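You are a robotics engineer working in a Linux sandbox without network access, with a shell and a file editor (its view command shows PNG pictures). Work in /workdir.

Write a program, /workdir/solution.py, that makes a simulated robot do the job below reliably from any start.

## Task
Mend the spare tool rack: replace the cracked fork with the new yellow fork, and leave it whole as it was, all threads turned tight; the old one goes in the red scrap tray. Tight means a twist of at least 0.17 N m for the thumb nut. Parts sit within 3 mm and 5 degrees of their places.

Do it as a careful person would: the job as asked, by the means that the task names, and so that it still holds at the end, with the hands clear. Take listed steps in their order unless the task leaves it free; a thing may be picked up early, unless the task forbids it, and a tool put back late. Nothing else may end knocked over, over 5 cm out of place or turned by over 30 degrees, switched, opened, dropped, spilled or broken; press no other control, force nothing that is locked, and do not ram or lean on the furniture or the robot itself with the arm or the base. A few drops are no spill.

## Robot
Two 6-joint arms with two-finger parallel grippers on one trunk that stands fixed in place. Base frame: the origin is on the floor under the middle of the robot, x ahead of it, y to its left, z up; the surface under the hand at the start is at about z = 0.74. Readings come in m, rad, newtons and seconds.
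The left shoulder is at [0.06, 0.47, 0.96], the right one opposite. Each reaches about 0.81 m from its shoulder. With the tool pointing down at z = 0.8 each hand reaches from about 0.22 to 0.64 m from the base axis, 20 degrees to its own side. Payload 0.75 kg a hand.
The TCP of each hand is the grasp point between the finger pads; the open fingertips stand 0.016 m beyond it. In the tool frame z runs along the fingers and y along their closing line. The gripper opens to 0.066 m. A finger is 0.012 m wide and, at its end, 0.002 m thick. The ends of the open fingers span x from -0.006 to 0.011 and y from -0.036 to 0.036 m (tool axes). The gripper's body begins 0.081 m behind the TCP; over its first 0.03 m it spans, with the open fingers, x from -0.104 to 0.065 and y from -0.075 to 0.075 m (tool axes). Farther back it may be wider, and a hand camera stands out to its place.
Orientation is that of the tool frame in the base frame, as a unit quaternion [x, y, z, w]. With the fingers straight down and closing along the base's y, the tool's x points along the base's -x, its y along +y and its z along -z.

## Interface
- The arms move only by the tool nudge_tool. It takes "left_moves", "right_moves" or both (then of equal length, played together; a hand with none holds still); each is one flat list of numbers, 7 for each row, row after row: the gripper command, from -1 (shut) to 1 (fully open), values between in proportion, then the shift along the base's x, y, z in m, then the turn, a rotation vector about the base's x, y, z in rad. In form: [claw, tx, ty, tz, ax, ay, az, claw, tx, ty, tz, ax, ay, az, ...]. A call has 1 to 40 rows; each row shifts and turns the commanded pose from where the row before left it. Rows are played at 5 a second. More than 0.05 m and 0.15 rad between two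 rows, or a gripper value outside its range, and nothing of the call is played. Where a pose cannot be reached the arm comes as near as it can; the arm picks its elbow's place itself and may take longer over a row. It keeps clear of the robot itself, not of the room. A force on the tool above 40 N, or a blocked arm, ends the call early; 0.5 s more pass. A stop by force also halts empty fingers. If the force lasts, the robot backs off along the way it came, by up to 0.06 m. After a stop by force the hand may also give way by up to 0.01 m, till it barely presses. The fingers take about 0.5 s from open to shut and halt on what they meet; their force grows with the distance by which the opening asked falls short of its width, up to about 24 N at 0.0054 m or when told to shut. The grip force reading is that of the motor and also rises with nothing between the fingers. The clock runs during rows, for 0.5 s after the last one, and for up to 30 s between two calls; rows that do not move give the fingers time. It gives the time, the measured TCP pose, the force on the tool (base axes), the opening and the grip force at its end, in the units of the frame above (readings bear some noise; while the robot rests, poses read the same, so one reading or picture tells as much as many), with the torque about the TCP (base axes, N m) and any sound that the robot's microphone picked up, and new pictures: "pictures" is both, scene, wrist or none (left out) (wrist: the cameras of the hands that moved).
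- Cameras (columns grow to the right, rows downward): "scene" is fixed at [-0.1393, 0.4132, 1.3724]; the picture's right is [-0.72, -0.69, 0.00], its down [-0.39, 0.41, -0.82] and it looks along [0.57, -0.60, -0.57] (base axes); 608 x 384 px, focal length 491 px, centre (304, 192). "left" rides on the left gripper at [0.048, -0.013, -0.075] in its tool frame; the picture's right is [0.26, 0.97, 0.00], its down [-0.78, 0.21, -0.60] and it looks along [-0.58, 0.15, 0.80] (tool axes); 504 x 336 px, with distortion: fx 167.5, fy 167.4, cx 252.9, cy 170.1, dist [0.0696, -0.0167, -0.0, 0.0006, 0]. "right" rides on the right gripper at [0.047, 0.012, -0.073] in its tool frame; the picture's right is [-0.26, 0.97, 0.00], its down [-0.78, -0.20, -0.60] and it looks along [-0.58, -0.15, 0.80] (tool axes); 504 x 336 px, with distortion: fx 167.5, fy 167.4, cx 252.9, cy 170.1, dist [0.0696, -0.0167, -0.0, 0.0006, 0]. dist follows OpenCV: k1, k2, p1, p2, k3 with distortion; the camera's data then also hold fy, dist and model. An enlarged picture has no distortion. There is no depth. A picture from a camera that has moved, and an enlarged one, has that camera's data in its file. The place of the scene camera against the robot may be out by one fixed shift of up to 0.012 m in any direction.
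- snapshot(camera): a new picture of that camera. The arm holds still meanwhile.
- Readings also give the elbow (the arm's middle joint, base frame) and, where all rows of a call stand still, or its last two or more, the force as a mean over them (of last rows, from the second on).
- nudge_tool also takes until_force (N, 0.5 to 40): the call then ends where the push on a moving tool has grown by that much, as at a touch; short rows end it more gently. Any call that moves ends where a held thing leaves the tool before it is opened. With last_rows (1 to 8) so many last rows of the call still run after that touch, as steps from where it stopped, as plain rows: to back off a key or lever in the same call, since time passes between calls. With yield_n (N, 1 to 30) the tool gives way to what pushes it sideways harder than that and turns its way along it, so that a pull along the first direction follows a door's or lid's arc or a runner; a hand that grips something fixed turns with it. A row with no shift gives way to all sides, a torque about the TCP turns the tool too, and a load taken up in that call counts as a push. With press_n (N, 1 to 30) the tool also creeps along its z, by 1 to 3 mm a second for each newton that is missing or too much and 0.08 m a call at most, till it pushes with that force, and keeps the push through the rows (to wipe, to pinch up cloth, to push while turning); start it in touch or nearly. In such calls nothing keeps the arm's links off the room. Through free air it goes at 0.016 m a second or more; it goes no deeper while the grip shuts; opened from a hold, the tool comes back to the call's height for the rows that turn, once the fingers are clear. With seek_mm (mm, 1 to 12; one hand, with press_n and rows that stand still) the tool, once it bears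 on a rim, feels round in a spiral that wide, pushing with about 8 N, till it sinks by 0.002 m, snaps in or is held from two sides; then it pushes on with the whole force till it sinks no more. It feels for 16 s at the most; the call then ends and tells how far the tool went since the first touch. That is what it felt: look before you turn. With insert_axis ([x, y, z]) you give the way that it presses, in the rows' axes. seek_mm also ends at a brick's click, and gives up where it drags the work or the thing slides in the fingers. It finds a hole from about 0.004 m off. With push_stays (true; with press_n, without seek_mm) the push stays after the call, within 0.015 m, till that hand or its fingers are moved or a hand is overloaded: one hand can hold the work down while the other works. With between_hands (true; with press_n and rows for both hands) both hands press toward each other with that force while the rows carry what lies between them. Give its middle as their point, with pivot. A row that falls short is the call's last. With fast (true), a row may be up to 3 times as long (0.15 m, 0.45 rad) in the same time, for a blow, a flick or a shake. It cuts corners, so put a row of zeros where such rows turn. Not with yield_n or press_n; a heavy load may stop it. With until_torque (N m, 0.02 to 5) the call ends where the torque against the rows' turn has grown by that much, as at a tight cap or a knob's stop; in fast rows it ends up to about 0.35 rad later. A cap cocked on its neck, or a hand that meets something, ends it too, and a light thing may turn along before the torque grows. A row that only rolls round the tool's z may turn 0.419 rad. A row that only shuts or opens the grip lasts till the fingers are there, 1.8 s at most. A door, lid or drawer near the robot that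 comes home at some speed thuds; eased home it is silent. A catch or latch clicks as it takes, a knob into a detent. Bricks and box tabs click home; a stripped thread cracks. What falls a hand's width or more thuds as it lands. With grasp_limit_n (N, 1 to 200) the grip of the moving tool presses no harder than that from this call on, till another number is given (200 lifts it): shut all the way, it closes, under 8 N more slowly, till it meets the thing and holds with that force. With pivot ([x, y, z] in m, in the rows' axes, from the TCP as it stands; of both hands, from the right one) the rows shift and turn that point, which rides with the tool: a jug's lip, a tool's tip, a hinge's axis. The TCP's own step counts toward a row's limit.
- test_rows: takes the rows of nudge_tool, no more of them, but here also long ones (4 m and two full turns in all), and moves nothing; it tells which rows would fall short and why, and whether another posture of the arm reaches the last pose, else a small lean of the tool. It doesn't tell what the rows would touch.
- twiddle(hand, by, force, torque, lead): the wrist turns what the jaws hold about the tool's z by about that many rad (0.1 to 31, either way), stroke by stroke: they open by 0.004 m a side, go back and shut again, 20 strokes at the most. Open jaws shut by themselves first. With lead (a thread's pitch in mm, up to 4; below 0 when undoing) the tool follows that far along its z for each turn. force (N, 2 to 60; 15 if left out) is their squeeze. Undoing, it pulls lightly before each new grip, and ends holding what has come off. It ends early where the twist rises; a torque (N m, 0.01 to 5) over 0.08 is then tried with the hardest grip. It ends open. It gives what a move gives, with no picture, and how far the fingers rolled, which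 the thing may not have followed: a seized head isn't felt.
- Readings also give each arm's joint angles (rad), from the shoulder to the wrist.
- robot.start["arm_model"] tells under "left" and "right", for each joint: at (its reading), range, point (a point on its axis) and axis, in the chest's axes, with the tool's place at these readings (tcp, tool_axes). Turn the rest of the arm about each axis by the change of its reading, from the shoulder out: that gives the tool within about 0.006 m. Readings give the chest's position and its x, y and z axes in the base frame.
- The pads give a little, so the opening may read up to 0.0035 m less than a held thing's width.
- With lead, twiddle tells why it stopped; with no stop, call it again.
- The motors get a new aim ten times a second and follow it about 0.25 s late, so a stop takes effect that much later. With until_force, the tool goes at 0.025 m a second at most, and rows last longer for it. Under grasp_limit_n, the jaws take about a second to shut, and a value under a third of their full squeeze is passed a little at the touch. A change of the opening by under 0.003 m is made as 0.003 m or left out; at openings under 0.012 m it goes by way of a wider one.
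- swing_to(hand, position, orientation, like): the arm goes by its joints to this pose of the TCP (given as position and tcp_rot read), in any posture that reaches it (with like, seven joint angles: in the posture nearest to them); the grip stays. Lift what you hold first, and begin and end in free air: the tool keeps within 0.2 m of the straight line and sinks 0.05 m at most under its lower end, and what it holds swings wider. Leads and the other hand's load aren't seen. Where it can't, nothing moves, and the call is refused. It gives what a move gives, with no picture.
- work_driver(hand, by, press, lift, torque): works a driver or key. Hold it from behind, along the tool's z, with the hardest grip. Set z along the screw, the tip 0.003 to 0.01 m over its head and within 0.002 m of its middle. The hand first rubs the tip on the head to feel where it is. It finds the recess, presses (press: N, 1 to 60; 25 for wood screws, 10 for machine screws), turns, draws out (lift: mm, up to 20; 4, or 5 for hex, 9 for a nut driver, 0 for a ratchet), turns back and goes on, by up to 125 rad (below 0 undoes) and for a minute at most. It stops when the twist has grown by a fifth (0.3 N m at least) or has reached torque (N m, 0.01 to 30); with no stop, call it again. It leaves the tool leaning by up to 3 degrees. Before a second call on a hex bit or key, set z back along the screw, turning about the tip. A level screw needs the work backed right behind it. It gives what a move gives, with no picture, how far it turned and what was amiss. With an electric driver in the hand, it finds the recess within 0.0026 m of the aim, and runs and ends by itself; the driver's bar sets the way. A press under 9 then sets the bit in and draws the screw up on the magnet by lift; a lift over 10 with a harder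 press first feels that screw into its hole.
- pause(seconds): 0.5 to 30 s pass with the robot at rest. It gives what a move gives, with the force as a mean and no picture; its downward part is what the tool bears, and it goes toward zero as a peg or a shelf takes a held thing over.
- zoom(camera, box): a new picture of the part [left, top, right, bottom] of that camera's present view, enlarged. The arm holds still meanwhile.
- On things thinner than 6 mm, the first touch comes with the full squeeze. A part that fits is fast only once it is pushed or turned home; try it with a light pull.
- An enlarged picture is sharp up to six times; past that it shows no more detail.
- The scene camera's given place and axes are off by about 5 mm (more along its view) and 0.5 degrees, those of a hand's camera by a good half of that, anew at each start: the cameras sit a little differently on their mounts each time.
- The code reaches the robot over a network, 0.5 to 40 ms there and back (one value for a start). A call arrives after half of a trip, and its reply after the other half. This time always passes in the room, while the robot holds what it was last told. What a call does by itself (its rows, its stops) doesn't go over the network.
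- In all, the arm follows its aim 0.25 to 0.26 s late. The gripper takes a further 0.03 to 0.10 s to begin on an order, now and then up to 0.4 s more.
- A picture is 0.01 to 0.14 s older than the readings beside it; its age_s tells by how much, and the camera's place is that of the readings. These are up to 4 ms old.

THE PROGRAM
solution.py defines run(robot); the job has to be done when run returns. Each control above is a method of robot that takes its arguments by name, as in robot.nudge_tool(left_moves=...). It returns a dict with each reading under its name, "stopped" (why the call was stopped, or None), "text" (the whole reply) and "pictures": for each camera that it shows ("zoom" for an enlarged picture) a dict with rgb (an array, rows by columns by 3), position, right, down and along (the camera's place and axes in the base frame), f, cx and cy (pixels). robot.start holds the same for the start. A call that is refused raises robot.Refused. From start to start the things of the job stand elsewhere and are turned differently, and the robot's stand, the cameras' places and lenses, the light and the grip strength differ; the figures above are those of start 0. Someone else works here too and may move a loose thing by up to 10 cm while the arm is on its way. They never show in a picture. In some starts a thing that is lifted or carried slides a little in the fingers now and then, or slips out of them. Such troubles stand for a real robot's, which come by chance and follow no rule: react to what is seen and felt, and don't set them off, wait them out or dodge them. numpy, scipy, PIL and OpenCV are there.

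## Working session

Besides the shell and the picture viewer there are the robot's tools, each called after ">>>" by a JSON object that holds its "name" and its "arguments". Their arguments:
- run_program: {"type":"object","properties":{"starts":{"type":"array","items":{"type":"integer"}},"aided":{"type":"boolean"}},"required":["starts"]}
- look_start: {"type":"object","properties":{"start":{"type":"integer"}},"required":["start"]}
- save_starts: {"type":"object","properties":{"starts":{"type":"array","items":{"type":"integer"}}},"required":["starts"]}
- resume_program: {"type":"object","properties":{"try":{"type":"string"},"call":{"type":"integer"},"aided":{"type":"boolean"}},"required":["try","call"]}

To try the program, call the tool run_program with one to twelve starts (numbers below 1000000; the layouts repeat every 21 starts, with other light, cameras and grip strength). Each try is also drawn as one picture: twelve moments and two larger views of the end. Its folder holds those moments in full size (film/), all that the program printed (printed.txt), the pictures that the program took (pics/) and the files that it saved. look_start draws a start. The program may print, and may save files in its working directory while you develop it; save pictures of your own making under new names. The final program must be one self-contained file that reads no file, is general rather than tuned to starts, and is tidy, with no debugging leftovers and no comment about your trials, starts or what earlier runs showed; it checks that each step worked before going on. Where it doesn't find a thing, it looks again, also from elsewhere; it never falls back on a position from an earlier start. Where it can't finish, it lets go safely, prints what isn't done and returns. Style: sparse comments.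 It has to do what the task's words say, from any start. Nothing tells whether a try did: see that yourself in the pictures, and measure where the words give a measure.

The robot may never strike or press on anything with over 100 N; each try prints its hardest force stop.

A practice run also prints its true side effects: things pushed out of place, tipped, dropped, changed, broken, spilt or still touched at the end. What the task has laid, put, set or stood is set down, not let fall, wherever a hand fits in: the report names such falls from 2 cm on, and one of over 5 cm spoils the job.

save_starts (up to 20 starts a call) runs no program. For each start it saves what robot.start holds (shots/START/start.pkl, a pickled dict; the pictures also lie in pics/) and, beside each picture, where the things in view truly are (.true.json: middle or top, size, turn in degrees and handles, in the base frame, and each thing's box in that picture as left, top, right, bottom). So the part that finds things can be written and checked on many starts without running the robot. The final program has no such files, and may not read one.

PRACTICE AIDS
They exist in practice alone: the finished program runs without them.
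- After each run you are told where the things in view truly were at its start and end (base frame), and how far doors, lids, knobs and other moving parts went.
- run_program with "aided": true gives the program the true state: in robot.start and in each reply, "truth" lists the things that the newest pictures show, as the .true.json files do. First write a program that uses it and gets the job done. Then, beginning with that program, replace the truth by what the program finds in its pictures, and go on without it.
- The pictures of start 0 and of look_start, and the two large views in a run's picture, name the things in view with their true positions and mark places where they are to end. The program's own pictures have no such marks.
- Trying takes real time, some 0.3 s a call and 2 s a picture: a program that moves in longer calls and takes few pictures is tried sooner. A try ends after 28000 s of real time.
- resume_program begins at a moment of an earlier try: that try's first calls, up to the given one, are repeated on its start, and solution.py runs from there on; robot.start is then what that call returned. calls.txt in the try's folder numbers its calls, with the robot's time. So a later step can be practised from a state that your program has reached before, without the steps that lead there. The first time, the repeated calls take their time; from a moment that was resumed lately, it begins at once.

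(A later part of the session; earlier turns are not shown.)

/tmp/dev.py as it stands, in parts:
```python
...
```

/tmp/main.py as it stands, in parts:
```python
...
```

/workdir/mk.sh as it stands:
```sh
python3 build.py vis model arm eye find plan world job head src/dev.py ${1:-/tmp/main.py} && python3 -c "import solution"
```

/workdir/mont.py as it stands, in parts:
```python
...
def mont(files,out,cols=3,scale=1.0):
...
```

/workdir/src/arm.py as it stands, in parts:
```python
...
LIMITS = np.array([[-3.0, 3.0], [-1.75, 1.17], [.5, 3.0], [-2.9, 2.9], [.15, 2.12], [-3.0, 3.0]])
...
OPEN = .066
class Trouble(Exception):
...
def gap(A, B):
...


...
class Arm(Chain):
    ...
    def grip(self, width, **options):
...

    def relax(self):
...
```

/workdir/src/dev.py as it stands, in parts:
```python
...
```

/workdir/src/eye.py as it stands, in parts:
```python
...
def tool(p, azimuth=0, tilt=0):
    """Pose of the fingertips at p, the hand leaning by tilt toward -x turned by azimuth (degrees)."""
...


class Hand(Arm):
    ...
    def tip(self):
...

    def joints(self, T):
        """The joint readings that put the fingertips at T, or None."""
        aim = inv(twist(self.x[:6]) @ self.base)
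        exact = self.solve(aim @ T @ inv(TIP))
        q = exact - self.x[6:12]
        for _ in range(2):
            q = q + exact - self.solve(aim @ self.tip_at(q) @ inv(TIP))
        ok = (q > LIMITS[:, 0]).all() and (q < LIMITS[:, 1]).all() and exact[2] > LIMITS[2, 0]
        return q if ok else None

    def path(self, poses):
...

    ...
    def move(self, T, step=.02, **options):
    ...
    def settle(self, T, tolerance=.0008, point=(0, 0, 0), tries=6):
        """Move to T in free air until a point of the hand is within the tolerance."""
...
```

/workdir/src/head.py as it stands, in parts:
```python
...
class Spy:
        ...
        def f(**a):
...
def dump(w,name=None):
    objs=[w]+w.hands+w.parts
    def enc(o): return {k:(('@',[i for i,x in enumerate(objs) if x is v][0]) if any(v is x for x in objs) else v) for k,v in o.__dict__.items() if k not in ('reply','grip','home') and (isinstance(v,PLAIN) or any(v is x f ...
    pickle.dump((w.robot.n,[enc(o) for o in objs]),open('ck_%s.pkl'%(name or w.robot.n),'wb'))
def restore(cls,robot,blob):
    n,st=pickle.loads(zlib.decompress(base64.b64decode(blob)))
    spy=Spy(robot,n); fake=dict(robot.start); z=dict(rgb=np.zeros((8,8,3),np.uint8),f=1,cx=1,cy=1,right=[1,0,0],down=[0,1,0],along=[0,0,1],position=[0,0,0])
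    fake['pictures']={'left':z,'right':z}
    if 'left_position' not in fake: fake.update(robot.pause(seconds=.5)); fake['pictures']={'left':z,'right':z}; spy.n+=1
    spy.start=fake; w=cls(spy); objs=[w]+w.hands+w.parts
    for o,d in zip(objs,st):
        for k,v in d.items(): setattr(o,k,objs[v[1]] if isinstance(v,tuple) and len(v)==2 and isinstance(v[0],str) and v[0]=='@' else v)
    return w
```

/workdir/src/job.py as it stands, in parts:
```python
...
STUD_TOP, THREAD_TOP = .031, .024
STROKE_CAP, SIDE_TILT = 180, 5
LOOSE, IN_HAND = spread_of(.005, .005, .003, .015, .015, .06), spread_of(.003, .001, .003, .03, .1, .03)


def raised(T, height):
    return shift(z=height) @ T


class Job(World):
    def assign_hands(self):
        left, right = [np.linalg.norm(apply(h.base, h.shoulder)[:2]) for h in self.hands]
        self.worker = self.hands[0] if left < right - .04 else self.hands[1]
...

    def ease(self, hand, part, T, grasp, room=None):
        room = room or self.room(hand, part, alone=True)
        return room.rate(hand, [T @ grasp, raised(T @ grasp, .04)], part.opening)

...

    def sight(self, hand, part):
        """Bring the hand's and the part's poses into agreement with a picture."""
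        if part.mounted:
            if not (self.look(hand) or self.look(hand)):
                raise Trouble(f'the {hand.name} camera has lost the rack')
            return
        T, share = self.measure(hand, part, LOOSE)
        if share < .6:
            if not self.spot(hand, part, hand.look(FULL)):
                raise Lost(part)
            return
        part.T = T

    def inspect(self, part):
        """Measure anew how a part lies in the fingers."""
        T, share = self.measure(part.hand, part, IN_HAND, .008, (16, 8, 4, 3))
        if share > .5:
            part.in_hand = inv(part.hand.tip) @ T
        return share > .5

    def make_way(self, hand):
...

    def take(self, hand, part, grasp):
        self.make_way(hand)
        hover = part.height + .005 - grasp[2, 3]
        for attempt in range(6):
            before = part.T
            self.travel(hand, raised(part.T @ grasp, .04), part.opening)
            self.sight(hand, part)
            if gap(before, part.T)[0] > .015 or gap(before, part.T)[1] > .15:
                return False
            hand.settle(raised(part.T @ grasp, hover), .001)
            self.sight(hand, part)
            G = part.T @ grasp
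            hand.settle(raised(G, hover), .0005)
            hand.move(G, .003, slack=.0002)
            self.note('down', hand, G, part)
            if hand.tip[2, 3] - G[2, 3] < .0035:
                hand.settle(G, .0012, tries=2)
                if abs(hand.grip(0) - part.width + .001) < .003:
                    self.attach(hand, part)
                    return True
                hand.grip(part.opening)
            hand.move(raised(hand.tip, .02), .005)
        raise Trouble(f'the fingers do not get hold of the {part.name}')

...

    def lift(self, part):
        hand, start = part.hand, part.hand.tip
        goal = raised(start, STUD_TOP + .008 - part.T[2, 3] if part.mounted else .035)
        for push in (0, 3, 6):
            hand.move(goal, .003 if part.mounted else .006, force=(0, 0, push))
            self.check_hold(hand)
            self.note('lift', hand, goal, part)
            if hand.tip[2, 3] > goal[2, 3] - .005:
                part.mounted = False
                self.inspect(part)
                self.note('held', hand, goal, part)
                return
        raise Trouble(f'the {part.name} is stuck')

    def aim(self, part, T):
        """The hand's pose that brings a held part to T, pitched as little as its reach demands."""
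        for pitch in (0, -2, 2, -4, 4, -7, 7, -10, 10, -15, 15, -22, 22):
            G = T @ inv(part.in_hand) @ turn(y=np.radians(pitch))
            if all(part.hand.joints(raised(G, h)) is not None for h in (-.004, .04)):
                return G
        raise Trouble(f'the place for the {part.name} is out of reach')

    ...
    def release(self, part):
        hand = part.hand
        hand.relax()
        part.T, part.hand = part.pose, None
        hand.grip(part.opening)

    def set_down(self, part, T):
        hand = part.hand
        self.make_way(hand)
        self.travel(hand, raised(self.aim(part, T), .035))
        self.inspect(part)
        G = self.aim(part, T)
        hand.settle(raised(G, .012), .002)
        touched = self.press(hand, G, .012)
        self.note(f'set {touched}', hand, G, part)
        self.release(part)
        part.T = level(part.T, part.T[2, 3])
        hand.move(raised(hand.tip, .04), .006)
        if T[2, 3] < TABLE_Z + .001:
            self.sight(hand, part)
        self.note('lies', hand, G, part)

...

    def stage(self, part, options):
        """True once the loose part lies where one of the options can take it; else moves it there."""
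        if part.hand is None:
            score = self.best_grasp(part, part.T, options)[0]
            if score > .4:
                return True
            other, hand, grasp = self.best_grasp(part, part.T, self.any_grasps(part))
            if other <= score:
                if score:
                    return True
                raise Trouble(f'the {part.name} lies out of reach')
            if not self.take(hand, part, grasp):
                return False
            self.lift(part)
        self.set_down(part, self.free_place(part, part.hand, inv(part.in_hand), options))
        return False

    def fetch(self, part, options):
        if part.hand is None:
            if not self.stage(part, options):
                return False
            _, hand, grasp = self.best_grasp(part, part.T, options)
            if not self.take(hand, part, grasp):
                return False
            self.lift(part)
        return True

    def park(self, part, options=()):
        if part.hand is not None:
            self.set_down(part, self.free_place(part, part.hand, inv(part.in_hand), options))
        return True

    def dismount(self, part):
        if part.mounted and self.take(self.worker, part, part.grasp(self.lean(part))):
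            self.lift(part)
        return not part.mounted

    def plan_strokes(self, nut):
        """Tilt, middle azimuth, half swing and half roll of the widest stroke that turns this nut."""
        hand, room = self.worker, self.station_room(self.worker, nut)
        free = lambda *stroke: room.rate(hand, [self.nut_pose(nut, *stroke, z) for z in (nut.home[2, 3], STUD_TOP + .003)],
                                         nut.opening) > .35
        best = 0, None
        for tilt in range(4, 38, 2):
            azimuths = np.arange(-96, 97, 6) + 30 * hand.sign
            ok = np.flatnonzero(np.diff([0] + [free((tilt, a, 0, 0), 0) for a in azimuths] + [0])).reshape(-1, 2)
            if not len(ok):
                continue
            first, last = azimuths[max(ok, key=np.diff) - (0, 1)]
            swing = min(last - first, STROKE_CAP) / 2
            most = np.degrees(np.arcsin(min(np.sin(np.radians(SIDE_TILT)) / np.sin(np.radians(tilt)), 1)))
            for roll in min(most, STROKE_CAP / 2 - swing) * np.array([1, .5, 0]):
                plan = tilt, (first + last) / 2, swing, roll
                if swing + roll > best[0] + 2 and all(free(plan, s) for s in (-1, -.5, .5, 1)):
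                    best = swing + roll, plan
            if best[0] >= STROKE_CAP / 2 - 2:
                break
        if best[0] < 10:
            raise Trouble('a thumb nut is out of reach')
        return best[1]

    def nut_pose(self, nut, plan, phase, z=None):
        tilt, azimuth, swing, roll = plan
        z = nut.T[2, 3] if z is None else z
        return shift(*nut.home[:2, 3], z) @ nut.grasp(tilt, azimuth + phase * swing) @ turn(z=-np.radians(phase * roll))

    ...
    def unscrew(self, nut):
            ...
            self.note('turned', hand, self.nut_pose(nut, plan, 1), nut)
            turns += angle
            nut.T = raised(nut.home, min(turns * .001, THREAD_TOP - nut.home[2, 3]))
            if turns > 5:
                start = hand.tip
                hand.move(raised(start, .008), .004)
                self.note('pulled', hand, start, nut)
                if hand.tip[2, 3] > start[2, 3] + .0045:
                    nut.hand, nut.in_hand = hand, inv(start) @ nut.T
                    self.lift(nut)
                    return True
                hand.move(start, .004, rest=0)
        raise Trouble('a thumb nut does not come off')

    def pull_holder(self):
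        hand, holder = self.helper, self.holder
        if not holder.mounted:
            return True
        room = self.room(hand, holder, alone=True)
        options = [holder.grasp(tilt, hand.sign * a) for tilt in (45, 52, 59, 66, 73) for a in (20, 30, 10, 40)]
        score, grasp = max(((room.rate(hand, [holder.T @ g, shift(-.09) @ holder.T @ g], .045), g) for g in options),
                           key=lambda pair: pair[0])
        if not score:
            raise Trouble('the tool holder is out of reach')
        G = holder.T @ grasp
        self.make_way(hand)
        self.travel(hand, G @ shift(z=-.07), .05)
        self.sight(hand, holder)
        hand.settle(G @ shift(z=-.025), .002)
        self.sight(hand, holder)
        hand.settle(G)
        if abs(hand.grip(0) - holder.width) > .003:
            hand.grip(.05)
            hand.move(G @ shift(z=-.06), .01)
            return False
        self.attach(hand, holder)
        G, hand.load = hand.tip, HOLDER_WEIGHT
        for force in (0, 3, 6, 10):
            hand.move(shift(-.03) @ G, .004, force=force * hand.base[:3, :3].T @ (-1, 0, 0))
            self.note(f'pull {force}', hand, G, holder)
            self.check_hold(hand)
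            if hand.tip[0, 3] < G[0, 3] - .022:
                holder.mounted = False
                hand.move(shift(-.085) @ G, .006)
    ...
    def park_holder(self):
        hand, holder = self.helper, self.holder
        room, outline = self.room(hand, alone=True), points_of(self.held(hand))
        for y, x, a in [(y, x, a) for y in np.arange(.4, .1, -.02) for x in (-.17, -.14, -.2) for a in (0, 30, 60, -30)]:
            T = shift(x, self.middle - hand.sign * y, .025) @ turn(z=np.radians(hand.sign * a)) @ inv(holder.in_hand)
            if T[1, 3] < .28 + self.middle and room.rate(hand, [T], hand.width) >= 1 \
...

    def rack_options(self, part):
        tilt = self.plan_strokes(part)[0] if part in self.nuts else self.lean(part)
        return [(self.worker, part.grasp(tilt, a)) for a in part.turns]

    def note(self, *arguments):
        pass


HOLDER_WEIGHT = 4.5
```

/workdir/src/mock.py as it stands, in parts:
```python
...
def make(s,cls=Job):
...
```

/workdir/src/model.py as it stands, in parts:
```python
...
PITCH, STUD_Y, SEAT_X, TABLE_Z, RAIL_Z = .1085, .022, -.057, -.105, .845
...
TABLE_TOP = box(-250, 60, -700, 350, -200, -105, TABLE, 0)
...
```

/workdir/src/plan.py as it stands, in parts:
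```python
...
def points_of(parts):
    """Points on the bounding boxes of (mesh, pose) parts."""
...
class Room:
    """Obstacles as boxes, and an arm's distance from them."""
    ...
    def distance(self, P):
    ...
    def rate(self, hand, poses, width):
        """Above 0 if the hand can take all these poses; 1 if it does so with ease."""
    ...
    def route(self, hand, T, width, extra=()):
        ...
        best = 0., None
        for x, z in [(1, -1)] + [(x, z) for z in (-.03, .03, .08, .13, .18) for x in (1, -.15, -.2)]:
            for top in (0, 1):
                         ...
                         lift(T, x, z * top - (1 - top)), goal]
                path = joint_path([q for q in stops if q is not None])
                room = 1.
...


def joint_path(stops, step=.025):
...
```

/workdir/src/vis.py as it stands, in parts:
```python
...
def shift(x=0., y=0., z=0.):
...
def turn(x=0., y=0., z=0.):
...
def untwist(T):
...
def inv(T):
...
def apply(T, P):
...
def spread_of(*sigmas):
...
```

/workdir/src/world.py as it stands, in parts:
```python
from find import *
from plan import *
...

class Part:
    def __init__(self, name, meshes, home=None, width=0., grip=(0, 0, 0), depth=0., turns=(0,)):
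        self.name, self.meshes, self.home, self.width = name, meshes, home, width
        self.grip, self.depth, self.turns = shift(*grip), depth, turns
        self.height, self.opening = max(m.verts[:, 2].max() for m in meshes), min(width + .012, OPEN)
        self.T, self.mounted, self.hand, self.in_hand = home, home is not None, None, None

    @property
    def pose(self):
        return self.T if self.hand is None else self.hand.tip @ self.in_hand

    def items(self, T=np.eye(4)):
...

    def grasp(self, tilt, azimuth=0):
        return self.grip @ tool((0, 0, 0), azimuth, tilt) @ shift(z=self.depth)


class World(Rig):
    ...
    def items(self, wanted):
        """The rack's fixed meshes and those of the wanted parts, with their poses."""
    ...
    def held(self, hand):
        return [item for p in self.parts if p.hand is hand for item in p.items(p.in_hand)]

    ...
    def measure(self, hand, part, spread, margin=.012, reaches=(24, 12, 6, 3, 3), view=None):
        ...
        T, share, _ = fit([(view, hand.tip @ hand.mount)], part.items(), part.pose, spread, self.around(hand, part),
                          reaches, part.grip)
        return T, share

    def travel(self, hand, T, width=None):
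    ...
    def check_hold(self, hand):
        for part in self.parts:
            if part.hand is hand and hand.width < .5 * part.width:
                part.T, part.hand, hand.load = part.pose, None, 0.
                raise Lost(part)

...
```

```bash
cd /workdir; python3 - <<'E'
s=open('src/eye.py').read()
s=s.replace("""        q = exact - self.x[6:12]
        for _ in range(2):""","""        if exact[2] < LIMITS[2, 0] - .05:
            return None
        q = exact - self.x[6:12]
        for _ in range(2):""").replace("""        ok = (q > LIMITS[:, 0]).all() and (q < LIMITS[:, 1]).all() and exact[2] > LIMITS[2, 0]
        return q if ok else None""","""        return q if (q > LIMITS[:, 0]).all() and (q < LIMITS[:, 1]).all() else None""")
open('src/eye.py','w').write(s)

s=open('src/plan.py').read()
a=s.index("        for x, z in [(1, -1)]"); b=s.index("                path = joint_path(")
s=s[:a]+"""        for x, z in [(1, -1)] + [(x, z) for z in (-.06, -.02, .03, .08, .13, .18) for x in (1, -.16, -.21)]:
            for first, last in [((1, z), (1, z))] + [((1, z), (x, -1)), ((x, -1), (1, z)), ((x, -1), (x, -1))] * (x < 0):
                stops = [hand.q, lift(start, *first), lift(start, x, z), lift(T, x, z), lift(T, *last), goal]
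"""+s[b:]
open('src/plan.py','w').write(s)

s=open('src/world.py').read()
s=s.replace("from find import *","from collections import namedtuple\nfrom find import *")
s=s.replace("""class Part:
""","""class Grasp(namedtuple('Grasp', 'hand T width')):
    \"\"\"A hand, the pose of its fingertips on a part, and the part's width there.\"\"\"

    @property
    def opening(self):
        return min(self.width + .012, OPEN)


class Part:
""")
s=s.replace("""        self.height, self.opening = max(m.verts[:, 2].max() for m in meshes), min(width + .012, OPEN)
        self.T, self.mounted, self.hand, self.in_hand = home, home is not None, None, None

    @property
    def pose(self):
        return self.T if self.hand is None else self.hand.tip @ self.in_hand
""","""        self.height = max(m.verts[:, 2].max() for m in meshes)
        self.T, self.mounted, self.hold = home, home is not None, None

    @property
    def hand(self):
        return self.hold and self.hold.hand

    @property
    def pose(self):
        return self.hand.tip @ inv(self.hold.T) if self.hold else self.T
""")
s=s.replace("""    def grasp(self, tilt, azimuth=0):
        return self.grip @ tool((0, 0, 0), azimuth, tilt) @ shift(z=self.depth)
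""","""    def grasp(self, hand, tilt, azimuth=0):
        return Grasp(hand, self.grip @ tool((0, 0, 0), azimuth, tilt) @ shift(z=self.depth), self.width)
""")
s=s.replace("p.items(p.in_hand)]","p.items(inv(p.hold.T))]")
s=s.replace("""                          reaches, part.grip)""","""                          reaches, part.hold.T if part.hold else part.grip)""")
s=s.replace("""hand.width < .5 * part.width:
                part.T, part.hand, hand.load = part.pose, None, 0.""","""hand.width < .4 * part.hold.width:
                part.T, part.hold, hand.load = part.pose, None, 0.""")
open('src/world.py','w').write(s)

s=open('src/job.py').read()
a=s.index("    def ease(self"); b=s.index("    def sight(self")
s=s[:a]+'''    def ease(self, T, grasp, room):
        return room.rate(grasp.hand, [raised(T @ grasp.T, .03), T @ grasp.T], grasp.opening)

    def station_room(self, *skip):
        return self.room(self.worker, self.old, self.new, self.strip, self.holder, *skip, alone=True)

    def lean(self, part):
        """The least tilt at which the working hand serves the part's place on the rack with ease."""
        room = self.station_room(*self.nuts)
        score, tilt = max((min(self.ease(part.home, part.grasp(self.worker, t), room), .7), -t) for t in range(12, 44, 2))
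        if not score:
            raise Trouble(f'the place of the {part.name} is out of reach')
        return -tilt

    def rooms(self, part):
        return {hand: self.room(hand, part, alone=True) for hand in self.hands}

    def best_grasp(self, T, options, rooms):
        best = 0., None
        for grasp in options:
            best = max(best, (self.ease(T, grasp, rooms[grasp.hand]), grasp), key=first)
            if best[0] >= 1:
                break
        return best

    def any_grasps(self, part):
        """Ways to take a part off the table, the surest first; a fork may also be taken by one of its arms."""
        hands, tilts = [h for h in (self.worker, self.helper) if not self.held(h)], (12, 0, 24, -15, 36, -30, 46)
        if part not in (self.old, self.new):
            return [part.grasp(hand, tilt, a) for tilt in tilts for a in part.turns for hand in hands]
        arms = [[(shift(-.054, y, .005) @ turn(x=s * side), .013) for y in (-.0255, .0255) for s in {-1, np.sign(side) * 2 - 1}]
                for side in (0, .25, .45)]
        across = [(shift(x, 0, .0045), part.width) for x in (-.01, -.035, .015)]
        return [Grasp(hand, T @ tool((0, 0, 0), a, tilt), width) for group in (arms[0], across, *arms[1:]) for tilt in tilts
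                for T, width in group for a in (0, 180) for hand in hands]

    def free_place(self, part, grasp, options=()):
        """A clear place on the table for a part in this grasp, where one of the options can take it again."""
        things = Room([item for item in self.items(lambda p: p is not part and not p.hold) if item[0] is not TABLE_TOP])
        room, rooms, outline = self.room(grasp.hand, part), self.rooms(part), points_of(part.items())
        outline = outline[outline[:, 2] == 0]
        centre, wish = (outline.min(0) + outline.max(0)) / 2, np.array([-.17, -.08 * self.worker.sign])
        places = [np.array([x, y + self.middle]) for x in np.arange(-.205, 0, .02) for y in np.arange(-.2, .32, .02)]
        best = 0., None
        for k, place in enumerate(sorted(places, key=lambda p: np.linalg.norm(p - wish))):
            for a in sorted(range(-180, 180, 20), key=lambda a: abs(a - 30 * self.worker.sign)):
                T = shift(*place, TABLE_Z) @ turn(z=np.radians(a)) @ shift(*-centre)
                P = apply(T, outline)
                if P[:, 0].min() < -.235 or P[:, 1].max() > .33 + self.middle or things.distance(P).min() < .025:
                    continue
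                score = self.best_grasp(T, options, rooms)[0] if options else 1.
                if score > best[0]:
                    best = max(best, (min(score, self.ease(T, grasp, room)), T), key=first)
                if best[0] >= max(1 - k / 200, .5):
                    return best[1]
        if not best[0]:
            raise Trouble(f'there is no free place for the {part.name}')
        return best[1]

'''+s[b:]
s=s.replace('''def raised(T, height):
    return shift(z=height) @ T
''','''def raised(T, height):
    return shift(z=height) @ T


def first(pair):
    return pair[0]
''')
s=s.replace("spread_of(.003, .001, .003, .03, .1, .03)","spread_of(.003, .001, .003, .05, .1, .03)")
s=s.replace("            part.in_hand = inv(part.hand.tip) @ T\n","            part.hold = part.hold._replace(T=inv(T) @ part.hand.tip)\n")
a=s.index("    def take(self"); b=s.index("    def lift(self")
s=s[:a]+'''    def take(self, part, grasp):
        hand, hover = grasp.hand, part.height + .005 - grasp.T[2, 3] + abs(grasp.T[2, 1]) * grasp.opening / 2
        self.make_way(hand)
        for attempt in range(6):
            before = part.T
            self.travel(hand, raised(part.T @ grasp.T, .03), grasp.opening)
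            self.sight(hand, part)
            if gap(before, part.T)[0] > .015 or gap(before, part.T)[1] > .15:
                return False
            hand.settle(raised(part.T @ grasp.T, hover), .001)
            self.sight(hand, part)
            G = part.T @ grasp.T
            hand.settle(raised(G, hover), .0005)
            hand.move(G, .003, slack=.0002)
            self.note('down', hand, G, part)
            if hand.tip[2, 3] - G[2, 3] < .0035:
                hand.settle(G, .0012, tries=2)
                if abs(hand.grip(0) - grasp.width + .0005) < .003:
                    self.attach(part, grasp)
                    return True
                hand.grip(grasp.opening)
            hand.move(raised(hand.tip, .02), .005)
        raise Trouble(f'the fingers do not get hold of the {part.name}')

    def attach(self, part, grasp):
        miss = inv(grasp.T) @ inv(part.T) @ grasp.hand.tip
        miss[1, 3] = 0
        part.hold = grasp._replace(T=grasp.T @ miss)

'''+s[b:]
s=s.replace("if part.mounted else .035)","if part.mounted else .012)")
s=s.replace("G = T @ inv(part.in_hand) @ turn","G = T @ part.hold.T @ turn").replace("for h in (-.004, .04)","for h in (-.004, .03)")
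s=s.replace("""        hand = part.hand
        hand.relax()
        part.T, part.hand = part.pose, None
        hand.grip(part.opening)""","""        grasp = part.hold
        grasp.hand.relax()
        part.T, part.hold = part.pose, None
        grasp.hand.grip(grasp.opening)""")
s=s.replace("raised(self.aim(part, T), .035)","raised(self.aim(part, T), .03)").replace("hand.move(raised(hand.tip, .04), .006)","hand.move(raised(G, .028), .006)")
a=s.index("    def stage(self"); b=s.index("    def plan_strokes(self")
s=s[:a]+'''    def stage(self, part, options):
        """True once the loose part lies where one of the options can take it; else moves it there."""
        if not part.hold:
            rooms = self.rooms(part)
            score = self.best_grasp(part.T, options, rooms)[0]
            if score > .4:
                return True
            other, grasp = self.best_grasp(part.T, self.any_grasps(part), rooms)
            if other <= score:
                if score:
                    return True
                raise Trouble(f'the {part.name} lies out of reach')
            if not self.take(part, grasp):
                return False
            self.lift(part)
        self.park(part, options)
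        return False

    def fetch(self, part, options):
        if not part.hold:
            if not (self.stage(part, options) and self.take(part, self.best_grasp(part.T, options, self.rooms(part))[1])):
                return False
            self.lift(part)
        return True

    def park(self, part, options=()):
        if part.hold:
            self.set_down(part, self.free_place(part, part.hold, options))
        return True

    def dismount(self, part):
        if part.mounted and self.take(part, part.grasp(self.worker, self.lean(part))):
            self.lift(part)
        return not part.mounted

'''+s[b:]
s=s.replace("self.station_room(self.worker, nut)","self.station_room(nut)").replace("nut.opening","NUT_OPENING").replace("STROKE_CAP, SIDE_TILT = 180, 5","STROKE_CAP, SIDE_TILT, NUT_OPENING, HOLDER_WEIGHT = 180, 5, .034, 4.5").replace("\n\nHOLDER_WEIGHT = 4.5\n","")
s=s.replace("nut.grasp(tilt, azimuth + phase * swing) @","nut.grasp(self.worker, tilt, azimuth + phase * swing).T @")
s=s.replace("nut.hand, nut.in_hand = hand, inv(start) @ nut.T","nut.hold = Grasp(hand, inv(nut.T) @ start, nut.width)")
s=s.replace("holder.grasp(tilt, hand.sign * a)","holder.grasp(hand, tilt, hand.sign * a)").replace("[holder.T @ g, shift(-.09) @ holder.T @ g]","[holder.T @ g.T, shift(-.09) @ holder.T @ g.T]").replace("key=lambda pair: pair[0])","key=first)").replace("G = holder.T @ grasp\n","G = holder.T @ grasp.T\n").replace("self.attach(hand, holder)","self.attach(holder, grasp)").replace("@ inv(holder.in_hand)","@ holder.hold.T")
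s=s.replace("[(self.worker, part.grasp(tilt, a)) for a in part.turns]","[part.grasp(self.worker, tilt, a) for a in part.turns]")
open('src/job.py','w').write(s)

s=open('src/head.py').read()
s=s.replace("""    def enc(o): return {k:(('@',[i for i,x in enumerate(objs) if x is v][0]) if any(v is x for x in objs) else v) for k,v""","""    ix=lambda v:[i for i,x in enumerate(objs) if x is v][0]
    def enc(o): return {k:(('@',ix(v)) if any(v is x for x in objs) else ('G',ix(v.hand),v.T,v.width) if isinstance(v,Grasp) else v) for k,v""")
s=s.replace("""        for k,v in d.items(): setattr(o,k,objs[v[1]] if isinstance(v,tuple) and len(v)==2 and isinstance(v[0],str) and v[0]=='@' else v)""","""        for k,v in d.items():
            tag=v[0] if isinstance(v,tuple) and v and isinstance(v[0],str) else None
            setattr(o,k,objs[v[1]] if tag=='@' else Grasp(objs[v[1]],*v[2:]) if tag=='G' else v)""").replace("('reply','grip','home')","('reply','grip','home','width','depth','turns','height')")
open('src/head.py','w').write(s)
E
cat > /tmp/t.py <<'E'
import sys; sys.path.insert(0,'src')
from mock import *
xy=lambda T:untwist(T)[[0,1,5]]*[1000,1000,57.3]
for s in range(21):
    w=make(s); t=time.time()
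    o=w.rack_options(w.new); rooms=w.rooms(w.new); a=w.best_grasp(w.new.T,o,rooms); b=w.best_grasp(w.new.T,w.any_grasps(w.new),rooms)
    txt=''
    if a[0]<.4 and b[0]>0:
        try: T=w.free_place(w.new,b[1],o); txt='%s %.2f %.2f'%(xy(T),w.best_grasp(T,o,rooms)[0],w.ease(T,b[1],rooms[b[1].hand]))
        except Trouble as e: txt=e
    print(s,w.worker.name,xy(w.new.T),'%.2f %.2f'%(a[0],b[0]),b[1] and (b[1].hand.name,b[1].width,int(np.degrees(b[1].T[2,1]))),txt,round(time.time()-t,1))
E
python3 /tmp/t.py
```

```text
0 right [-110.4   87.4  -36. ] 0.00 1.00 ('left', 0.013, 0) [-127.6   60.     0. ] 0.60 1.00 3.0
1 left [-107.6  205.4 -126. ] 1.00 1.00 ('left', 0.013, 0)  0.2
2 left [ 72. 284.   0.] 0.50 1.00 ('left', 0.013, 0)  0.2
3 right [-150.    79.9    3. ] 0.40 1.00 ('left', 0.013, 0)  0.2
4 right [-97.1 263.1  -6. ] 0.00 1.00 ('left', 0.013, 0) [-127.6   60.     0. ] 0.60 1.00 3.1
5 left [-127.3  -47.7  -29. ] 0.00 1.00 ('left', 0.013, 0) [-191.5    3.2 -100. ] 0.87 1.00 1.3
6 right [-155.9  209.8 -116. ] 0.00 1.00 ('left', 0.013, 0) [-127.6   60.     0. ] 0.59 0.84 1.2
7 right [-149.5  188.9  118. ] 0.00 1.00 ('left', 0.013, 0) [-178.5  156.8   80. ] 0.40 0.34 1.6
8 right [-106.2  -45.2    9. ] 0.00 1.00 ('right', 0.013, 0) [-178.5  -63.2   80. ] 0.30 0.68 2.3
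9 right [-96.4 183.8  41. ] 0.00 1.00 ('left', 0.013, 0) [-129.9  -92.8  -20. ] 1.00 1.00 0.1
10 left [-124.8  -47.9  -26. ] 0.00 1.00 ('left', 0.013, 0) [-127.6  180.     0. ] 0.94 1.00 1.2
11 right [-106.4  260.3   65. ] 0.00 1.00 ('left', 0.013, 0) [-129.9  -32.8  -20. ] 0.90 0.44 1.7
12 right [-52.4 280.6  36. ] 0.00 1.00 ('left', 0.013, 0) [-129.9  -32.8  -20. ] 0.90 0.44 1.7
13 right [  2.4 289.   42. ] 0.00 1.00 ('left', 0.013, 0) [-127.6  -60.     0. ] 1.00 1.00 0.2
14 left [-140.2  179.9  154. ] 0.00 1.00 ('left', 0.013, -14) [-171.5  216.8  100. ] 1.00 1.00 1.5
15 left [-138.5   21.6 -166. ] 0.00 1.00 ('left', 0.013, 0) [-178.5  196.8   80. ] 1.00 1.00 1.1
16 left [-161.8  -72.2 -100. ] 0.00 1.00 ('left', 0.013, 0) [-178.5  -76.8  -80. ] 0.82 1.00 1.6
17 right [-141.6  169.   -42. ] 0.00 1.00 ('left', 0.013, 0) [-127.6   60.     0. ] 0.59 1.00 1.3
18 right [-133.8   46.4 -131. ] 0.00 0.78 ('left', 0.013, -24) there is no free place for the new fork 2.3
19 left [ -10.  263. -180.] 0.74 1.00 ('left', 0.013, 0)  0.1
20 left [-105.   142.3    4. ] 0.00 1.00 ('left', 0.013, 0) [-191.5  123.2 -100. ] 0.97 1.00 1.4
```

```bash
cd /workdir; python3 - <<'E'
s=open('src/job.py').read()
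a=s.index("    def lean(self"); b=s.index("    def best_grasp(self")
s=s[:a]+'''    def rack_options(self, part):
        """The grasps in which the working hand serves the part's place on the rack, the least tilted first."""
        if part in self.nuts:
            return [part.grasp(self.worker, self.plan_strokes(part)[0], a) for a in part.turns]
        room = self.station_room(*self.nuts)
        scores = {t: min(self.ease(part.home, part.grasp(self.worker, t), room), .7) for t in range(12, 44, 2)}
        if not max(scores.values()):
            raise Trouble(f'the place of the {part.name} is out of reach')
        tilts = [t for t in scores if scores[t] >= max(scores.values())]
        return [part.grasp(self.worker, t, a) for t in tilts[:10:3] for a in part.turns]

    def rooms(self, part, later=False):
        gone = [p for p in self.parts if p.mounted and later and part is self.new]
        return {hand: self.room(hand, part, *gone, alone=True) for hand in self.hands}

'''+s[b:]
s=s[:s.index("    def rack_options(self, part):\n        tilt =")]+s[s.index("    def note(self"):]
s=s.replace("self.take(part, part.grasp(self.worker, self.lean(part)))","self.take(part, self.rack_options(part)[0])")
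s=s.replace("self.room(grasp.hand, part), self.rooms(part), points_of","self.room(grasp.hand, part), self.rooms(part, True), points_of")
s=s.replace("""            rooms = self.rooms(part)
            score = self.best_grasp(part.T, options, rooms)[0]
            if score > .4:
                return True
            other, grasp = self.best_grasp(part.T, self.any_grasps(part), rooms)""","""            score = self.best_grasp(part.T, options, self.rooms(part, True))[0]
            if score > .4:
                return True
            other, grasp = self.best_grasp(part.T, self.any_grasps(part), self.rooms(part))""")
s=s.replace("""        if not best[0]:
            raise Trouble(f'there is no free place for the {part.name}')
        return best[1]
""","""        if options and best[0] < .45:
            return self.free_place(part, grasp)
        if not best[0]:
            raise Trouble(f'there is no free place for the {part.name}')
        return best[1]
""")
s=s.replace("np.array([-.17, -.08 * self.worker.sign])","np.array([-.18, -.08 * self.worker.sign])")
open('src/job.py','w').write(s)
E
sed -i 's/rooms=w.rooms(w.new); a=w.best_grasp(w.new.T,o,rooms); b=w.best_grasp(w.new.T,w.any_grasps(w.new),rooms)/rooms=w.rooms(w.new,True); a=w.best_grasp(w.new.T,o,rooms); b=w.best_grasp(w.new.T,w.any_grasps(w.new),w.rooms(w.new))/' /tmp/t.py; python3 /tmp/t.py; sh mk.sh
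```

```text
0 right [-110.4   87.4  -36. ] 0.00 1.00 ('left', 0.013, 0) [-126.3 -112.3  -60. ] 1.00 1.00 1.4
1 left [-107.6  205.4 -126. ] 1.00 1.00 ('left', 0.013, 0)  0.1
2 left [ 72. 284.   0.] 0.50 1.00 ('left', 0.013, 0)  0.2
3 right [-150.    79.9    3. ] 0.52 1.00 ('left', 0.013, 0)  0.1
4 right [-97.1 263.1  -6. ] 0.00 1.00 ('left', 0.013, 0) [-126.3 -112.3  -60. ] 1.00 1.00 0.9
5 left [-127.3  -47.7  -29. ] 1.00 1.00 ('left', 0.013, 0)  0.1
6 right [-155.9  209.8 -116. ] 0.00 1.00 ('left', 0.013, 0) [-171.5  -36.8 -100. ] 0.95 1.00 3.5
7 right [-149.5  188.9  118. ] 0.00 1.00 ('left', 0.013, 0) [-193.6   24.   140. ] 0.85 0.64 1.6
8 right [-106.2  -45.2    9. ] 1.00 1.00 ('right', 0.013, 0)  0.1
9 right [-96.4 183.8  41. ] 0.00 1.00 ('left', 0.013, 0) [-129.9  -92.8  -20. ] 1.00 1.00 0.1
10 left [-124.8  -47.9  -26. ] 1.00 1.00 ('left', 0.013, 0)  0.1
11 right [-106.4  260.3   65. ] 0.00 1.00 ('left', 0.013, 0) [-200.1  -12.8 -160. ] 0.89 1.00 2.6
12 right [-52.4 280.6  36. ] 0.00 1.00 ('left', 0.013, 0) [-200.1  -12.8 -160. ] 0.89 1.00 2.6
13 right [  2.4 289.   42. ] 0.00 1.00 ('left', 0.013, 0) [-127.6  -60.     0. ] 1.00 1.00 0.2
14 left [-140.2  179.9  154. ] 0.00 1.00 ('left', 0.013, -14) [-180.1    7.2 -160. ] 0.94 0.98 2.9
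15 left [-138.5   21.6 -166. ] 0.00 1.00 ('left', 0.013, 0) [-178.5  196.8   80. ] 1.00 1.00 3.0
16 left [-161.8  -72.2 -100. ] 0.27 1.00 ('left', 0.013, 0) [-178.5  -76.8  -80. ] 0.92 1.00 4.2
17 right [-141.6  169.   -42. ] 0.00 1.00 ('left', 0.013, 0) [-136.4  -64.   -40. ] 1.00 1.00 1.9
18 right [-133.8   46.4 -131. ] 0.00 0.78 ('left', 0.013, -24) [-193.6 -104.  -140. ] 0.00 0.78 3.7
19 left [ -10.  263. -180.] 0.74 1.00 ('left', 0.013, 0)  0.1
20 left [-105.   142.3    4. ] 0.00 1.00 ('left', 0.013, 0) [-127.6   80.     0. ] 1.00 1.00 0.2
```

>>> {"name": "run_program", "arguments": {"starts": [1,7], "aided": true}}

```text
start 1: the program crashed; ended at 350 s after 142 calls; force stops 0; side effects: spare holder is still touched; picture: runs/017_start1/film.png
truly, at the start (base frame, m): yellow fork middle [0.447, 0.211, 0.849], turned 90.0 degrees; clamp strip middle [0.465, 0.211, 0.858], turned -90.0 degrees; spare tool holder middle [0.408, 0.211, 0.849], turned -90.0 degrees; yellow fork middle [0.368, 0.323, 0.744], turned -36.0 degrees; clamp strip middle [0.465, 0.103, 0.858], turned -90.0 degrees; spare tool holder middle [0.408, 0.103, 0.849], turned -90.0 degrees; yellow fork middle [0.447, -0.006, 0.849], turned 90.0 degrees; clamp strip middle [0.465, -0.006, 0.858], turned -90.0 degrees; spare tool holder middle [0.408, -0.006, 0.849], turned -90.0 degrees; thumb nut middle [0.465, 0.234, 0.869], turned -90.0 degrees; thumb nut middle [0.465, 0.19, 0.869], turned -90.0 degrees; thumb nut middle [0.465, 0.125, 0.869], turned -90.0 degrees; thumb nut middle [0.465, 0.081, 0.869], turned -90.0 degrees; thumb nut middle [0.465, 0.017, 0.869], turned -90.0 degrees; thumb nut middle [0.465, -0.027, 0.869], turned -90.0 degrees; cracked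 fork middle [0.447, 0.103, 0.849], turned 90.0 degrees
truly, at the end (base frame, m): yellow fork middle [0.447, 0.211, 0.849], turned 90.0 degrees; clamp strip middle [0.465, 0.211, 0.858], turned -90.0 degrees; spare tool holder middle [0.408, 0.211, 0.849], turned -90.0 degrees; yellow fork middle [0.368, 0.323, 0.744], turned -36.0 degrees; clamp strip middle [0.465, 0.103, 0.858], turned -90.0 degrees; spare tool holder middle [0.294, -0.296, 0.868], turned -90.0 degrees; yellow fork middle [0.447, -0.006, 0.849], turned 90.0 degrees; clamp strip middle [0.465, -0.006, 0.858], turned -90.0 degrees; spare tool holder middle [0.408, -0.006, 0.849], turned -90.0 degrees; thumb nut middle [0.465, 0.234, 0.869], turned -90.0 degrees; thumb nut middle [0.465, 0.19, 0.869], turned -90.0 degrees; thumb nut middle [0.465, 0.125, 0.874], turned 83.0 degrees; thumb nut middle [0.465, 0.081, 0.869], turned -90.0 degrees; thumb nut middle [0.465, 0.017, 0.869], turned -90.0 degrees; thumb nut middle [0.465, -0.027, 0.869], turned -90.0 degrees; cracked fork middle [0.447, 0.103, 0.849], turned 90.0 degrees
ed    [-0.7  0.2  1.4] [ 0.1  0.  -0.3] w20.0
 94   238 ready     [ 1.1 -0.9  2.1] [-0.2 -0.2  0. ] w34.0
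 95   244 turned    [-0.9  0.1  2.5] [ 0.1  0.  -0.1] w20.0
 99   254 ready     [ 0.  -0.3  1.1] [-0.2 -0.1  0.2] w34.0
100   260 turned    [-0.7  0.1  1.4] [ 0.2  0.1 -0.1] w20.0
102   268 ready     [-0.2 -0.5  0.3] [0.  0.1 0. ] w34.0
103   274 turned    [-0.7  0.2  1. ] [ 0.2  0.1 -0. ] w20.0
left hand: stopped in row 5 (left hand): the held thing left the tool; the commanded pose is now the measured one
105   277 pulled    [-0.8  1.2 12.3] [0.2 0.3 0.1] w17.0 | [ 0.  22.  29.5] [0. 0. 0.] | ['[ 0. 22. 29.] yaw -7 tilt 0']
107   279 lift      [-0.3  0.2 -2.6] [0.4 0.5 0. ] w17.0
    measure 108 thumb nut 0.15 [-0.1  0.3  1.1] [-0.1  0.1 -0. ]
108   279 held      [ 0.6  0.8 -2.7] [ 0.3  0.3 -0. ] w17.0 | [-0.2 23.9 55.6] [0.6 0.5 0.1] | ['[ 0. 22. 29.] yaw -7 tilt 0']
    measure 112 thumb nut 0.00 [-0.  0.  0.] [ 0.  0. -0.]
119   302 set True  [ 0.8 -0.7 -6.2] [-0.2 -0.2  0.5] w18.1
    measure 123 thumb nut 0.00 [0. 0. 0.] [0. 0. 0.]
the thumb nut is not where it should be
Traceback (most recent call last):
  File "solution.py", line 1134, in persist
    if step(*arguments):
       ~~~~^^^^^^^^^^^^
  File "solution.py", line 1172, in park
    self.set_down(part, self.free_place(part, part.hold, options))
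    ~~~~~~~~~~~~~^^^^^^^^^^^^^^^^^^^^^^^^^^^^^^^^^^^^^^^^^^^^^^^^^
  File "solution.py", line 1127, in set_down
    self.sight(hand, part)
    ~~~~~~~~~~^^^^^^^^^^^^
  File "solution.py", line 1031, in sight
    raise Lost(part)
<run_path>.Lost: the thumb nut is not where it should be

During handling of the above exception, another exception occurred:

Traceback (most recent call last):
  File "solution.py", line 1376, in run
    w.persist(w.unscrew,nut); dump(w,f'off{k}'); w.persist(w.park,nut); dump(w,f'nut{k}')
                                                 ~~~~~~~~~^^^^^^^^^^^^
  File "solution.py", line 1138, in persist
    self.recover(lost.part)
    ~~~~~~~~~~~~^^^^^^^^^^^
  File "solution.py", line 1144, in recover
    self.search(free, part)
    ~~~~~~~~~~~^^^^^^^^^^^^
  File "solution.py", line 925, in search
    raise Trouble(f'the {missing[0].name} is not to be seen')
<run_path>.Trouble: the thumb nut is not to be seen

start 7: the program crashed; ended at 196 s after 73 calls; force stops 0; side effects: none; picture: runs/017_start7/film.png
truly, at the start (base frame, m): yellow fork middle [0.497, 0.111, 0.849], turned 90.0 degrees; clamp strip middle [0.515, 0.111, 0.858], turned -90.0 degrees; spare tool holder middle [0.458, 0.111, 0.849], turned -90.0 degrees; yellow fork middle [0.374, 0.176, 0.744], turned -152.0 degrees; clamp strip middle [0.515, 0.003, 0.858], turned -90.0 degrees; spare tool holder middle [0.458, 0.003, 0.849], turned -90.0 degrees; yellow fork middle [0.497, -0.106, 0.849], turned 90.0 degrees; clamp strip middle [0.515, -0.106, 0.858], turned -90.0 degrees; spare tool holder middle [0.458, -0.106, 0.849], turned -90.0 degrees; thumb nut middle [0.515, 0.134, 0.869], turned -90.0 degrees; thumb nut middle [0.515, 0.09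, 0.869], turned -90.0 degrees; thumb nut middle [0.515, 0.025, 0.869], turned -90.0 degrees; thumb nut middle [0.515, -0.019, 0.869], turned -90.0 degrees; thumb nut middle [0.515, -0.083, 0.869], turned -90.0 degrees; thumb nut middle [0.515, -0.127, 0.869], turned -90.0 degrees; cracked fork middle [0.497, 0.003, 0.849], turned 90.0 degrees
truly, at the end (base frame, m): yellow fork middle [0.497, 0.111, 0.849], turned 90.0 degrees; clamp strip middle [0.515, 0.111, 0.858], turned -90.0 degrees; spare tool holder middle [0.458, 0.111, 0.849], turned -90.0 degrees; yellow fork middle [0.374, 0.176, 0.744], turned -152.0 degrees; clamp strip middle [0.515, 0.003, 0.858], turned -90.0 degrees; spare tool holder middle [0.458, 0.003, 0.849], turned -90.0 degrees; yellow fork middle [0.497, -0.106, 0.849], turned 90.0 degrees; clamp strip middle [0.515, -0.106, 0.858], turned -90.0 degrees; spare tool holder middle [0.458, -0.106, 0.849], turned -90.0 degrees; thumb nut middle [0.515, 0.134, 0.869], turned -90.0 degrees; thumb nut middle [0.515, 0.09, 0.869], turned -90.0 degrees; thumb nut middle [0.515, 0.025, 0.869], turned -90.0 degrees; thumb nut middle [0.515, -0.019, 0.869], turned -90.0 degrees; thumb nut middle [0.515, -0.083, 0.869], turned -90.0 degrees; thumb nut middle [0.515, -0.127, 0.869], turned -90.0 degrees; cracked fork middle [0.497, 0.003, 0.849], turned 90.0 degrees
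    measure 17 new fork 0.22 [-0.   0.8 -0.1] [0.  0.  0.7]
the new fork is not where it should be
    measure 24 new fork 0.28 [ -2.1   2.4 -15.5] [-0.6 -0.9  2.5]
the new fork is not where it should be
    measure 31 new fork 0.30 [ -1.6   2.6 -15.1] [-0.5 -1.1  2.3]
the new fork is not where it should be
    measure 39 new fork 0.29 [ -1.9   2.4 -15.2] [-0.6 -1.   2.4]
the new fork is not where it should be
    measure 46 new fork 0.26 [ -1.2   2.5 -15.3] [-0.8 -0.8  2.8]
the new fork is not where it should be
    measure 53 new fork 0.29 [ -2.1   2.4 -15.6] [-0.6 -0.9  2.3]
the new fork is not where it should be
    measure 61 new fork 0.30 [ -2.7   2.8 -14.9] [-0.6 -0.8  3.4]
the new fork is not where it should be
    measure 68 new fork 0.26 [ -2.2   2.7 -15.2] [-0.6 -0.7  2.9]
the new fork is not where it should be
Traceback (most recent call last):
  File "solution.py", line 1373, in run
    w.persist(w.stage,w.new,w.rack_options(w.new)); dump(w,'staged')
    ~~~~~~~~~^^^^^^^^^^^^^^^^^^^^^^^^^^^^^^^^^^^^^
  File "solution.py", line 1139, in persist
    raise Trouble(f'{step.__name__} fails time and again')
<run_path>.Trouble: stage fails time and again
```

```bash
cd /workdir; head -32 runs/017_start1/printed.txt | cut -c1-170; head -5 runs/017_start7/printed.txt; cat > pic.py <<'E'
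import sys,glob
from mont import mont
run,cols,scale=sys.argv[1],int(sys.argv[2]),float(sys.argv[3]); d=glob.glob(f'runs/{run}*')[0]
calls=[l.split() for l in open(d+'/calls.txt')]
zs=[int(c[0]) for c in calls if c[3] in('zoom',)]; fs=sorted(glob.glob(d+'/pics/*_zoom.png'),key=lambda f:int(f.split('/')[-1].split('_')[0]))
zs=zs[len(zs)-len(fs):]
pick=[min(zip(zs,fs),key=lambda p:abs(p[0]-int(n))) for n in sys.argv[4:]]
print([(z,f.split('/')[-1]) for z,f in pick]); mont([f for _,f in pick],'pics/a.png',cols,scale)
E
cat mont.py | head -14; python3 pic.py 017_start7 3 .8 14 17 18 22 24 25
```

```text
    look 17 0.78 [ 0.2  0.7 -0.5] [1.4 1.  1.3]
    look 19 0.68 [ 0.2 -0.3 -0.1] [ 0.2 -0.2 -0. ]
    look 31 0.76 [ 0.4 -0.4  0.1] [ 0.1  0.  -0.1]
    look 33 0.64 [ 0.5 -0.2  0.2] [ 0.1 -0.   0. ]
 36    64 pull 0    [-28.8   0.5  -0.2] [ 0.3 -0.1  0.1] w30.2
 37    67 out       [-86.2  -1.6 -18.7] [-1.4  0.5 -0.2] w30.0 | [-143.7   -1.1  -14.7] [-1.4  0.5 -0.2] | ['[-144.   -1.  -15.] yaw -180 tilt 179']
 40    79 parked    [1.1 0.8 1.3] [ 0.3 -0.1 -0.5] w30.0 | [-168.9 -399.1   30.3] [ 0.3 -0.1 -0.5] | ['[-171. -400.   26.] yaw -180 tilt 179']
 41    79 plan (4, np.float64(-30.0), 90.0, np.float64(0.0)) [0. 0. 0.] [0. 0. 0.] w65.9
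    look 44 0.76 [-5.1  2.6 -5.7] [ 1.  -0.3  0.2]
    look 51 0.77 [ 0.3 -0.1  0.3] [ 0.2  0.1 -0.1]
 60   111 ready     [-0.6 -0.1 -0.3] [-0.1  0.1  0. ] w34.0
 61   117 turned    [-0.7  0.2  0.2] [ 0.  -0.1 -0.1] w20.0
 63   125 ready     [-0.  -0.5  0. ] [-0.   0.2  0. ] w34.0
 64   131 turned    [-0.8  0.3  0.1] [-0.2 -0.2 -0.1] w20.0
 67   140 ready     [-0.9  0.1  0.1] [ 0.1  0.2 -0.1] w34.0
 68   146 turned    [-1.   0.4  0.3] [-0.2 -0.2 -0.2] w20.0
 70   155 ready     [ 0.6 -0.3 -0.2] [-0.2 -0.2 -0.1] w34.0
 71   161 turned    [-0.9  0.3  0.1] [ 0.  -0.1 -0.2] w20.0
 75   172 ready     [ 0.1 -0.   1.5] [ 0.   0.1 -0.1] w34.0
 76   178 turned    [-0.8 -0.1  1.6] [ 0.  -0.1 -0.1] w20.0
 79   188 ready     [-0.8  0.1  0.9] [0.  0.1 0. ] w34.0
 80   194 turned    [-0.8  0.1  1. ] [ 0.2  0.3 -0.4] w20.0
 84   205 ready     [-0.4 -0.7 -1.4] [0.2 0.2 0.2] w34.0
 85   211 turned    [-0.8  0.4 -0.3] [ 0.2  0.5 -0.3] w20.0
 89   222 ready     [-0.8  0.3  0.9] [0.2 0.2 0.3] w34.0
 90   228 turned    [-0.7  0.2  1.4] [ 0.1  0.  -0.3] w20.0
 94   238 ready     [ 1.1 -0.9  2.1] [-0.2 -0.2  0. ] w34.0
 95   244 turned    [-0.9  0.1  2.5] [ 0.1  0.  -0.1] w20.0
 99   254 ready     [ 0.  -0.3  1.1] [-0.2 -0.1  0.2] w34.0
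100   260 turned    [-0.7  0.1  1.4] [ 0.2  0.1 -0.1] w20.0
102   268 ready     [-0.2 -0.5  0.3] [0.  0.1 0. ] w34.0
103   274 turned    [-0.7  0.2  1. ] [ 0.2  0.1 -0. ] w20.0
    measure 17 new fork 0.22 [-0.   0.8 -0.1] [0.  0.  0.7]
the new fork is not where it should be
    measure 24 new fork 0.28 [ -2.1   2.4 -15.5] [-0.6 -0.9  2.5]
the new fork is not where it should be
    measure 31 new fork 0.30 [ -1.6   2.6 -15.1] [-0.5 -1.1  2.3]
import sys
from PIL import Image, ImageDraw
def mont(files,out,cols=3,scale=1.0):
    ims=[Image.open(f).convert('RGB') for f in files]
    ims=[i.resize((int(i.width*scale),int(i.height*scale)),Image.LANCZOS) for i in ims]
    w=max(i.width for i in ims);h=max(i.height for i in ims)
    W=Image.new('RGB',(w*min(cols,len(ims)),h*((len(ims)+cols-1)//cols)))
    for k,i in enumerate(ims):
        ImageDraw.Draw(i).text((3,3),files[k].split('/')[-1],fill=(0,255,255))
        W.paste(i,((k%cols)*w,(k//cols)*h))
    W.save(out)
if __name__=='__main__':
    mont(sys.argv[4:],sys.argv[1],int(sys.argv[2]),float(sys.argv[3]))
[(13, '015_zoom.png'), (17, '021_zoom.png'), (18, '022_zoom.png'), (21, '026_zoom.png'), (24, '030_zoom.png'), (25, '031_zoom.png')]
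```

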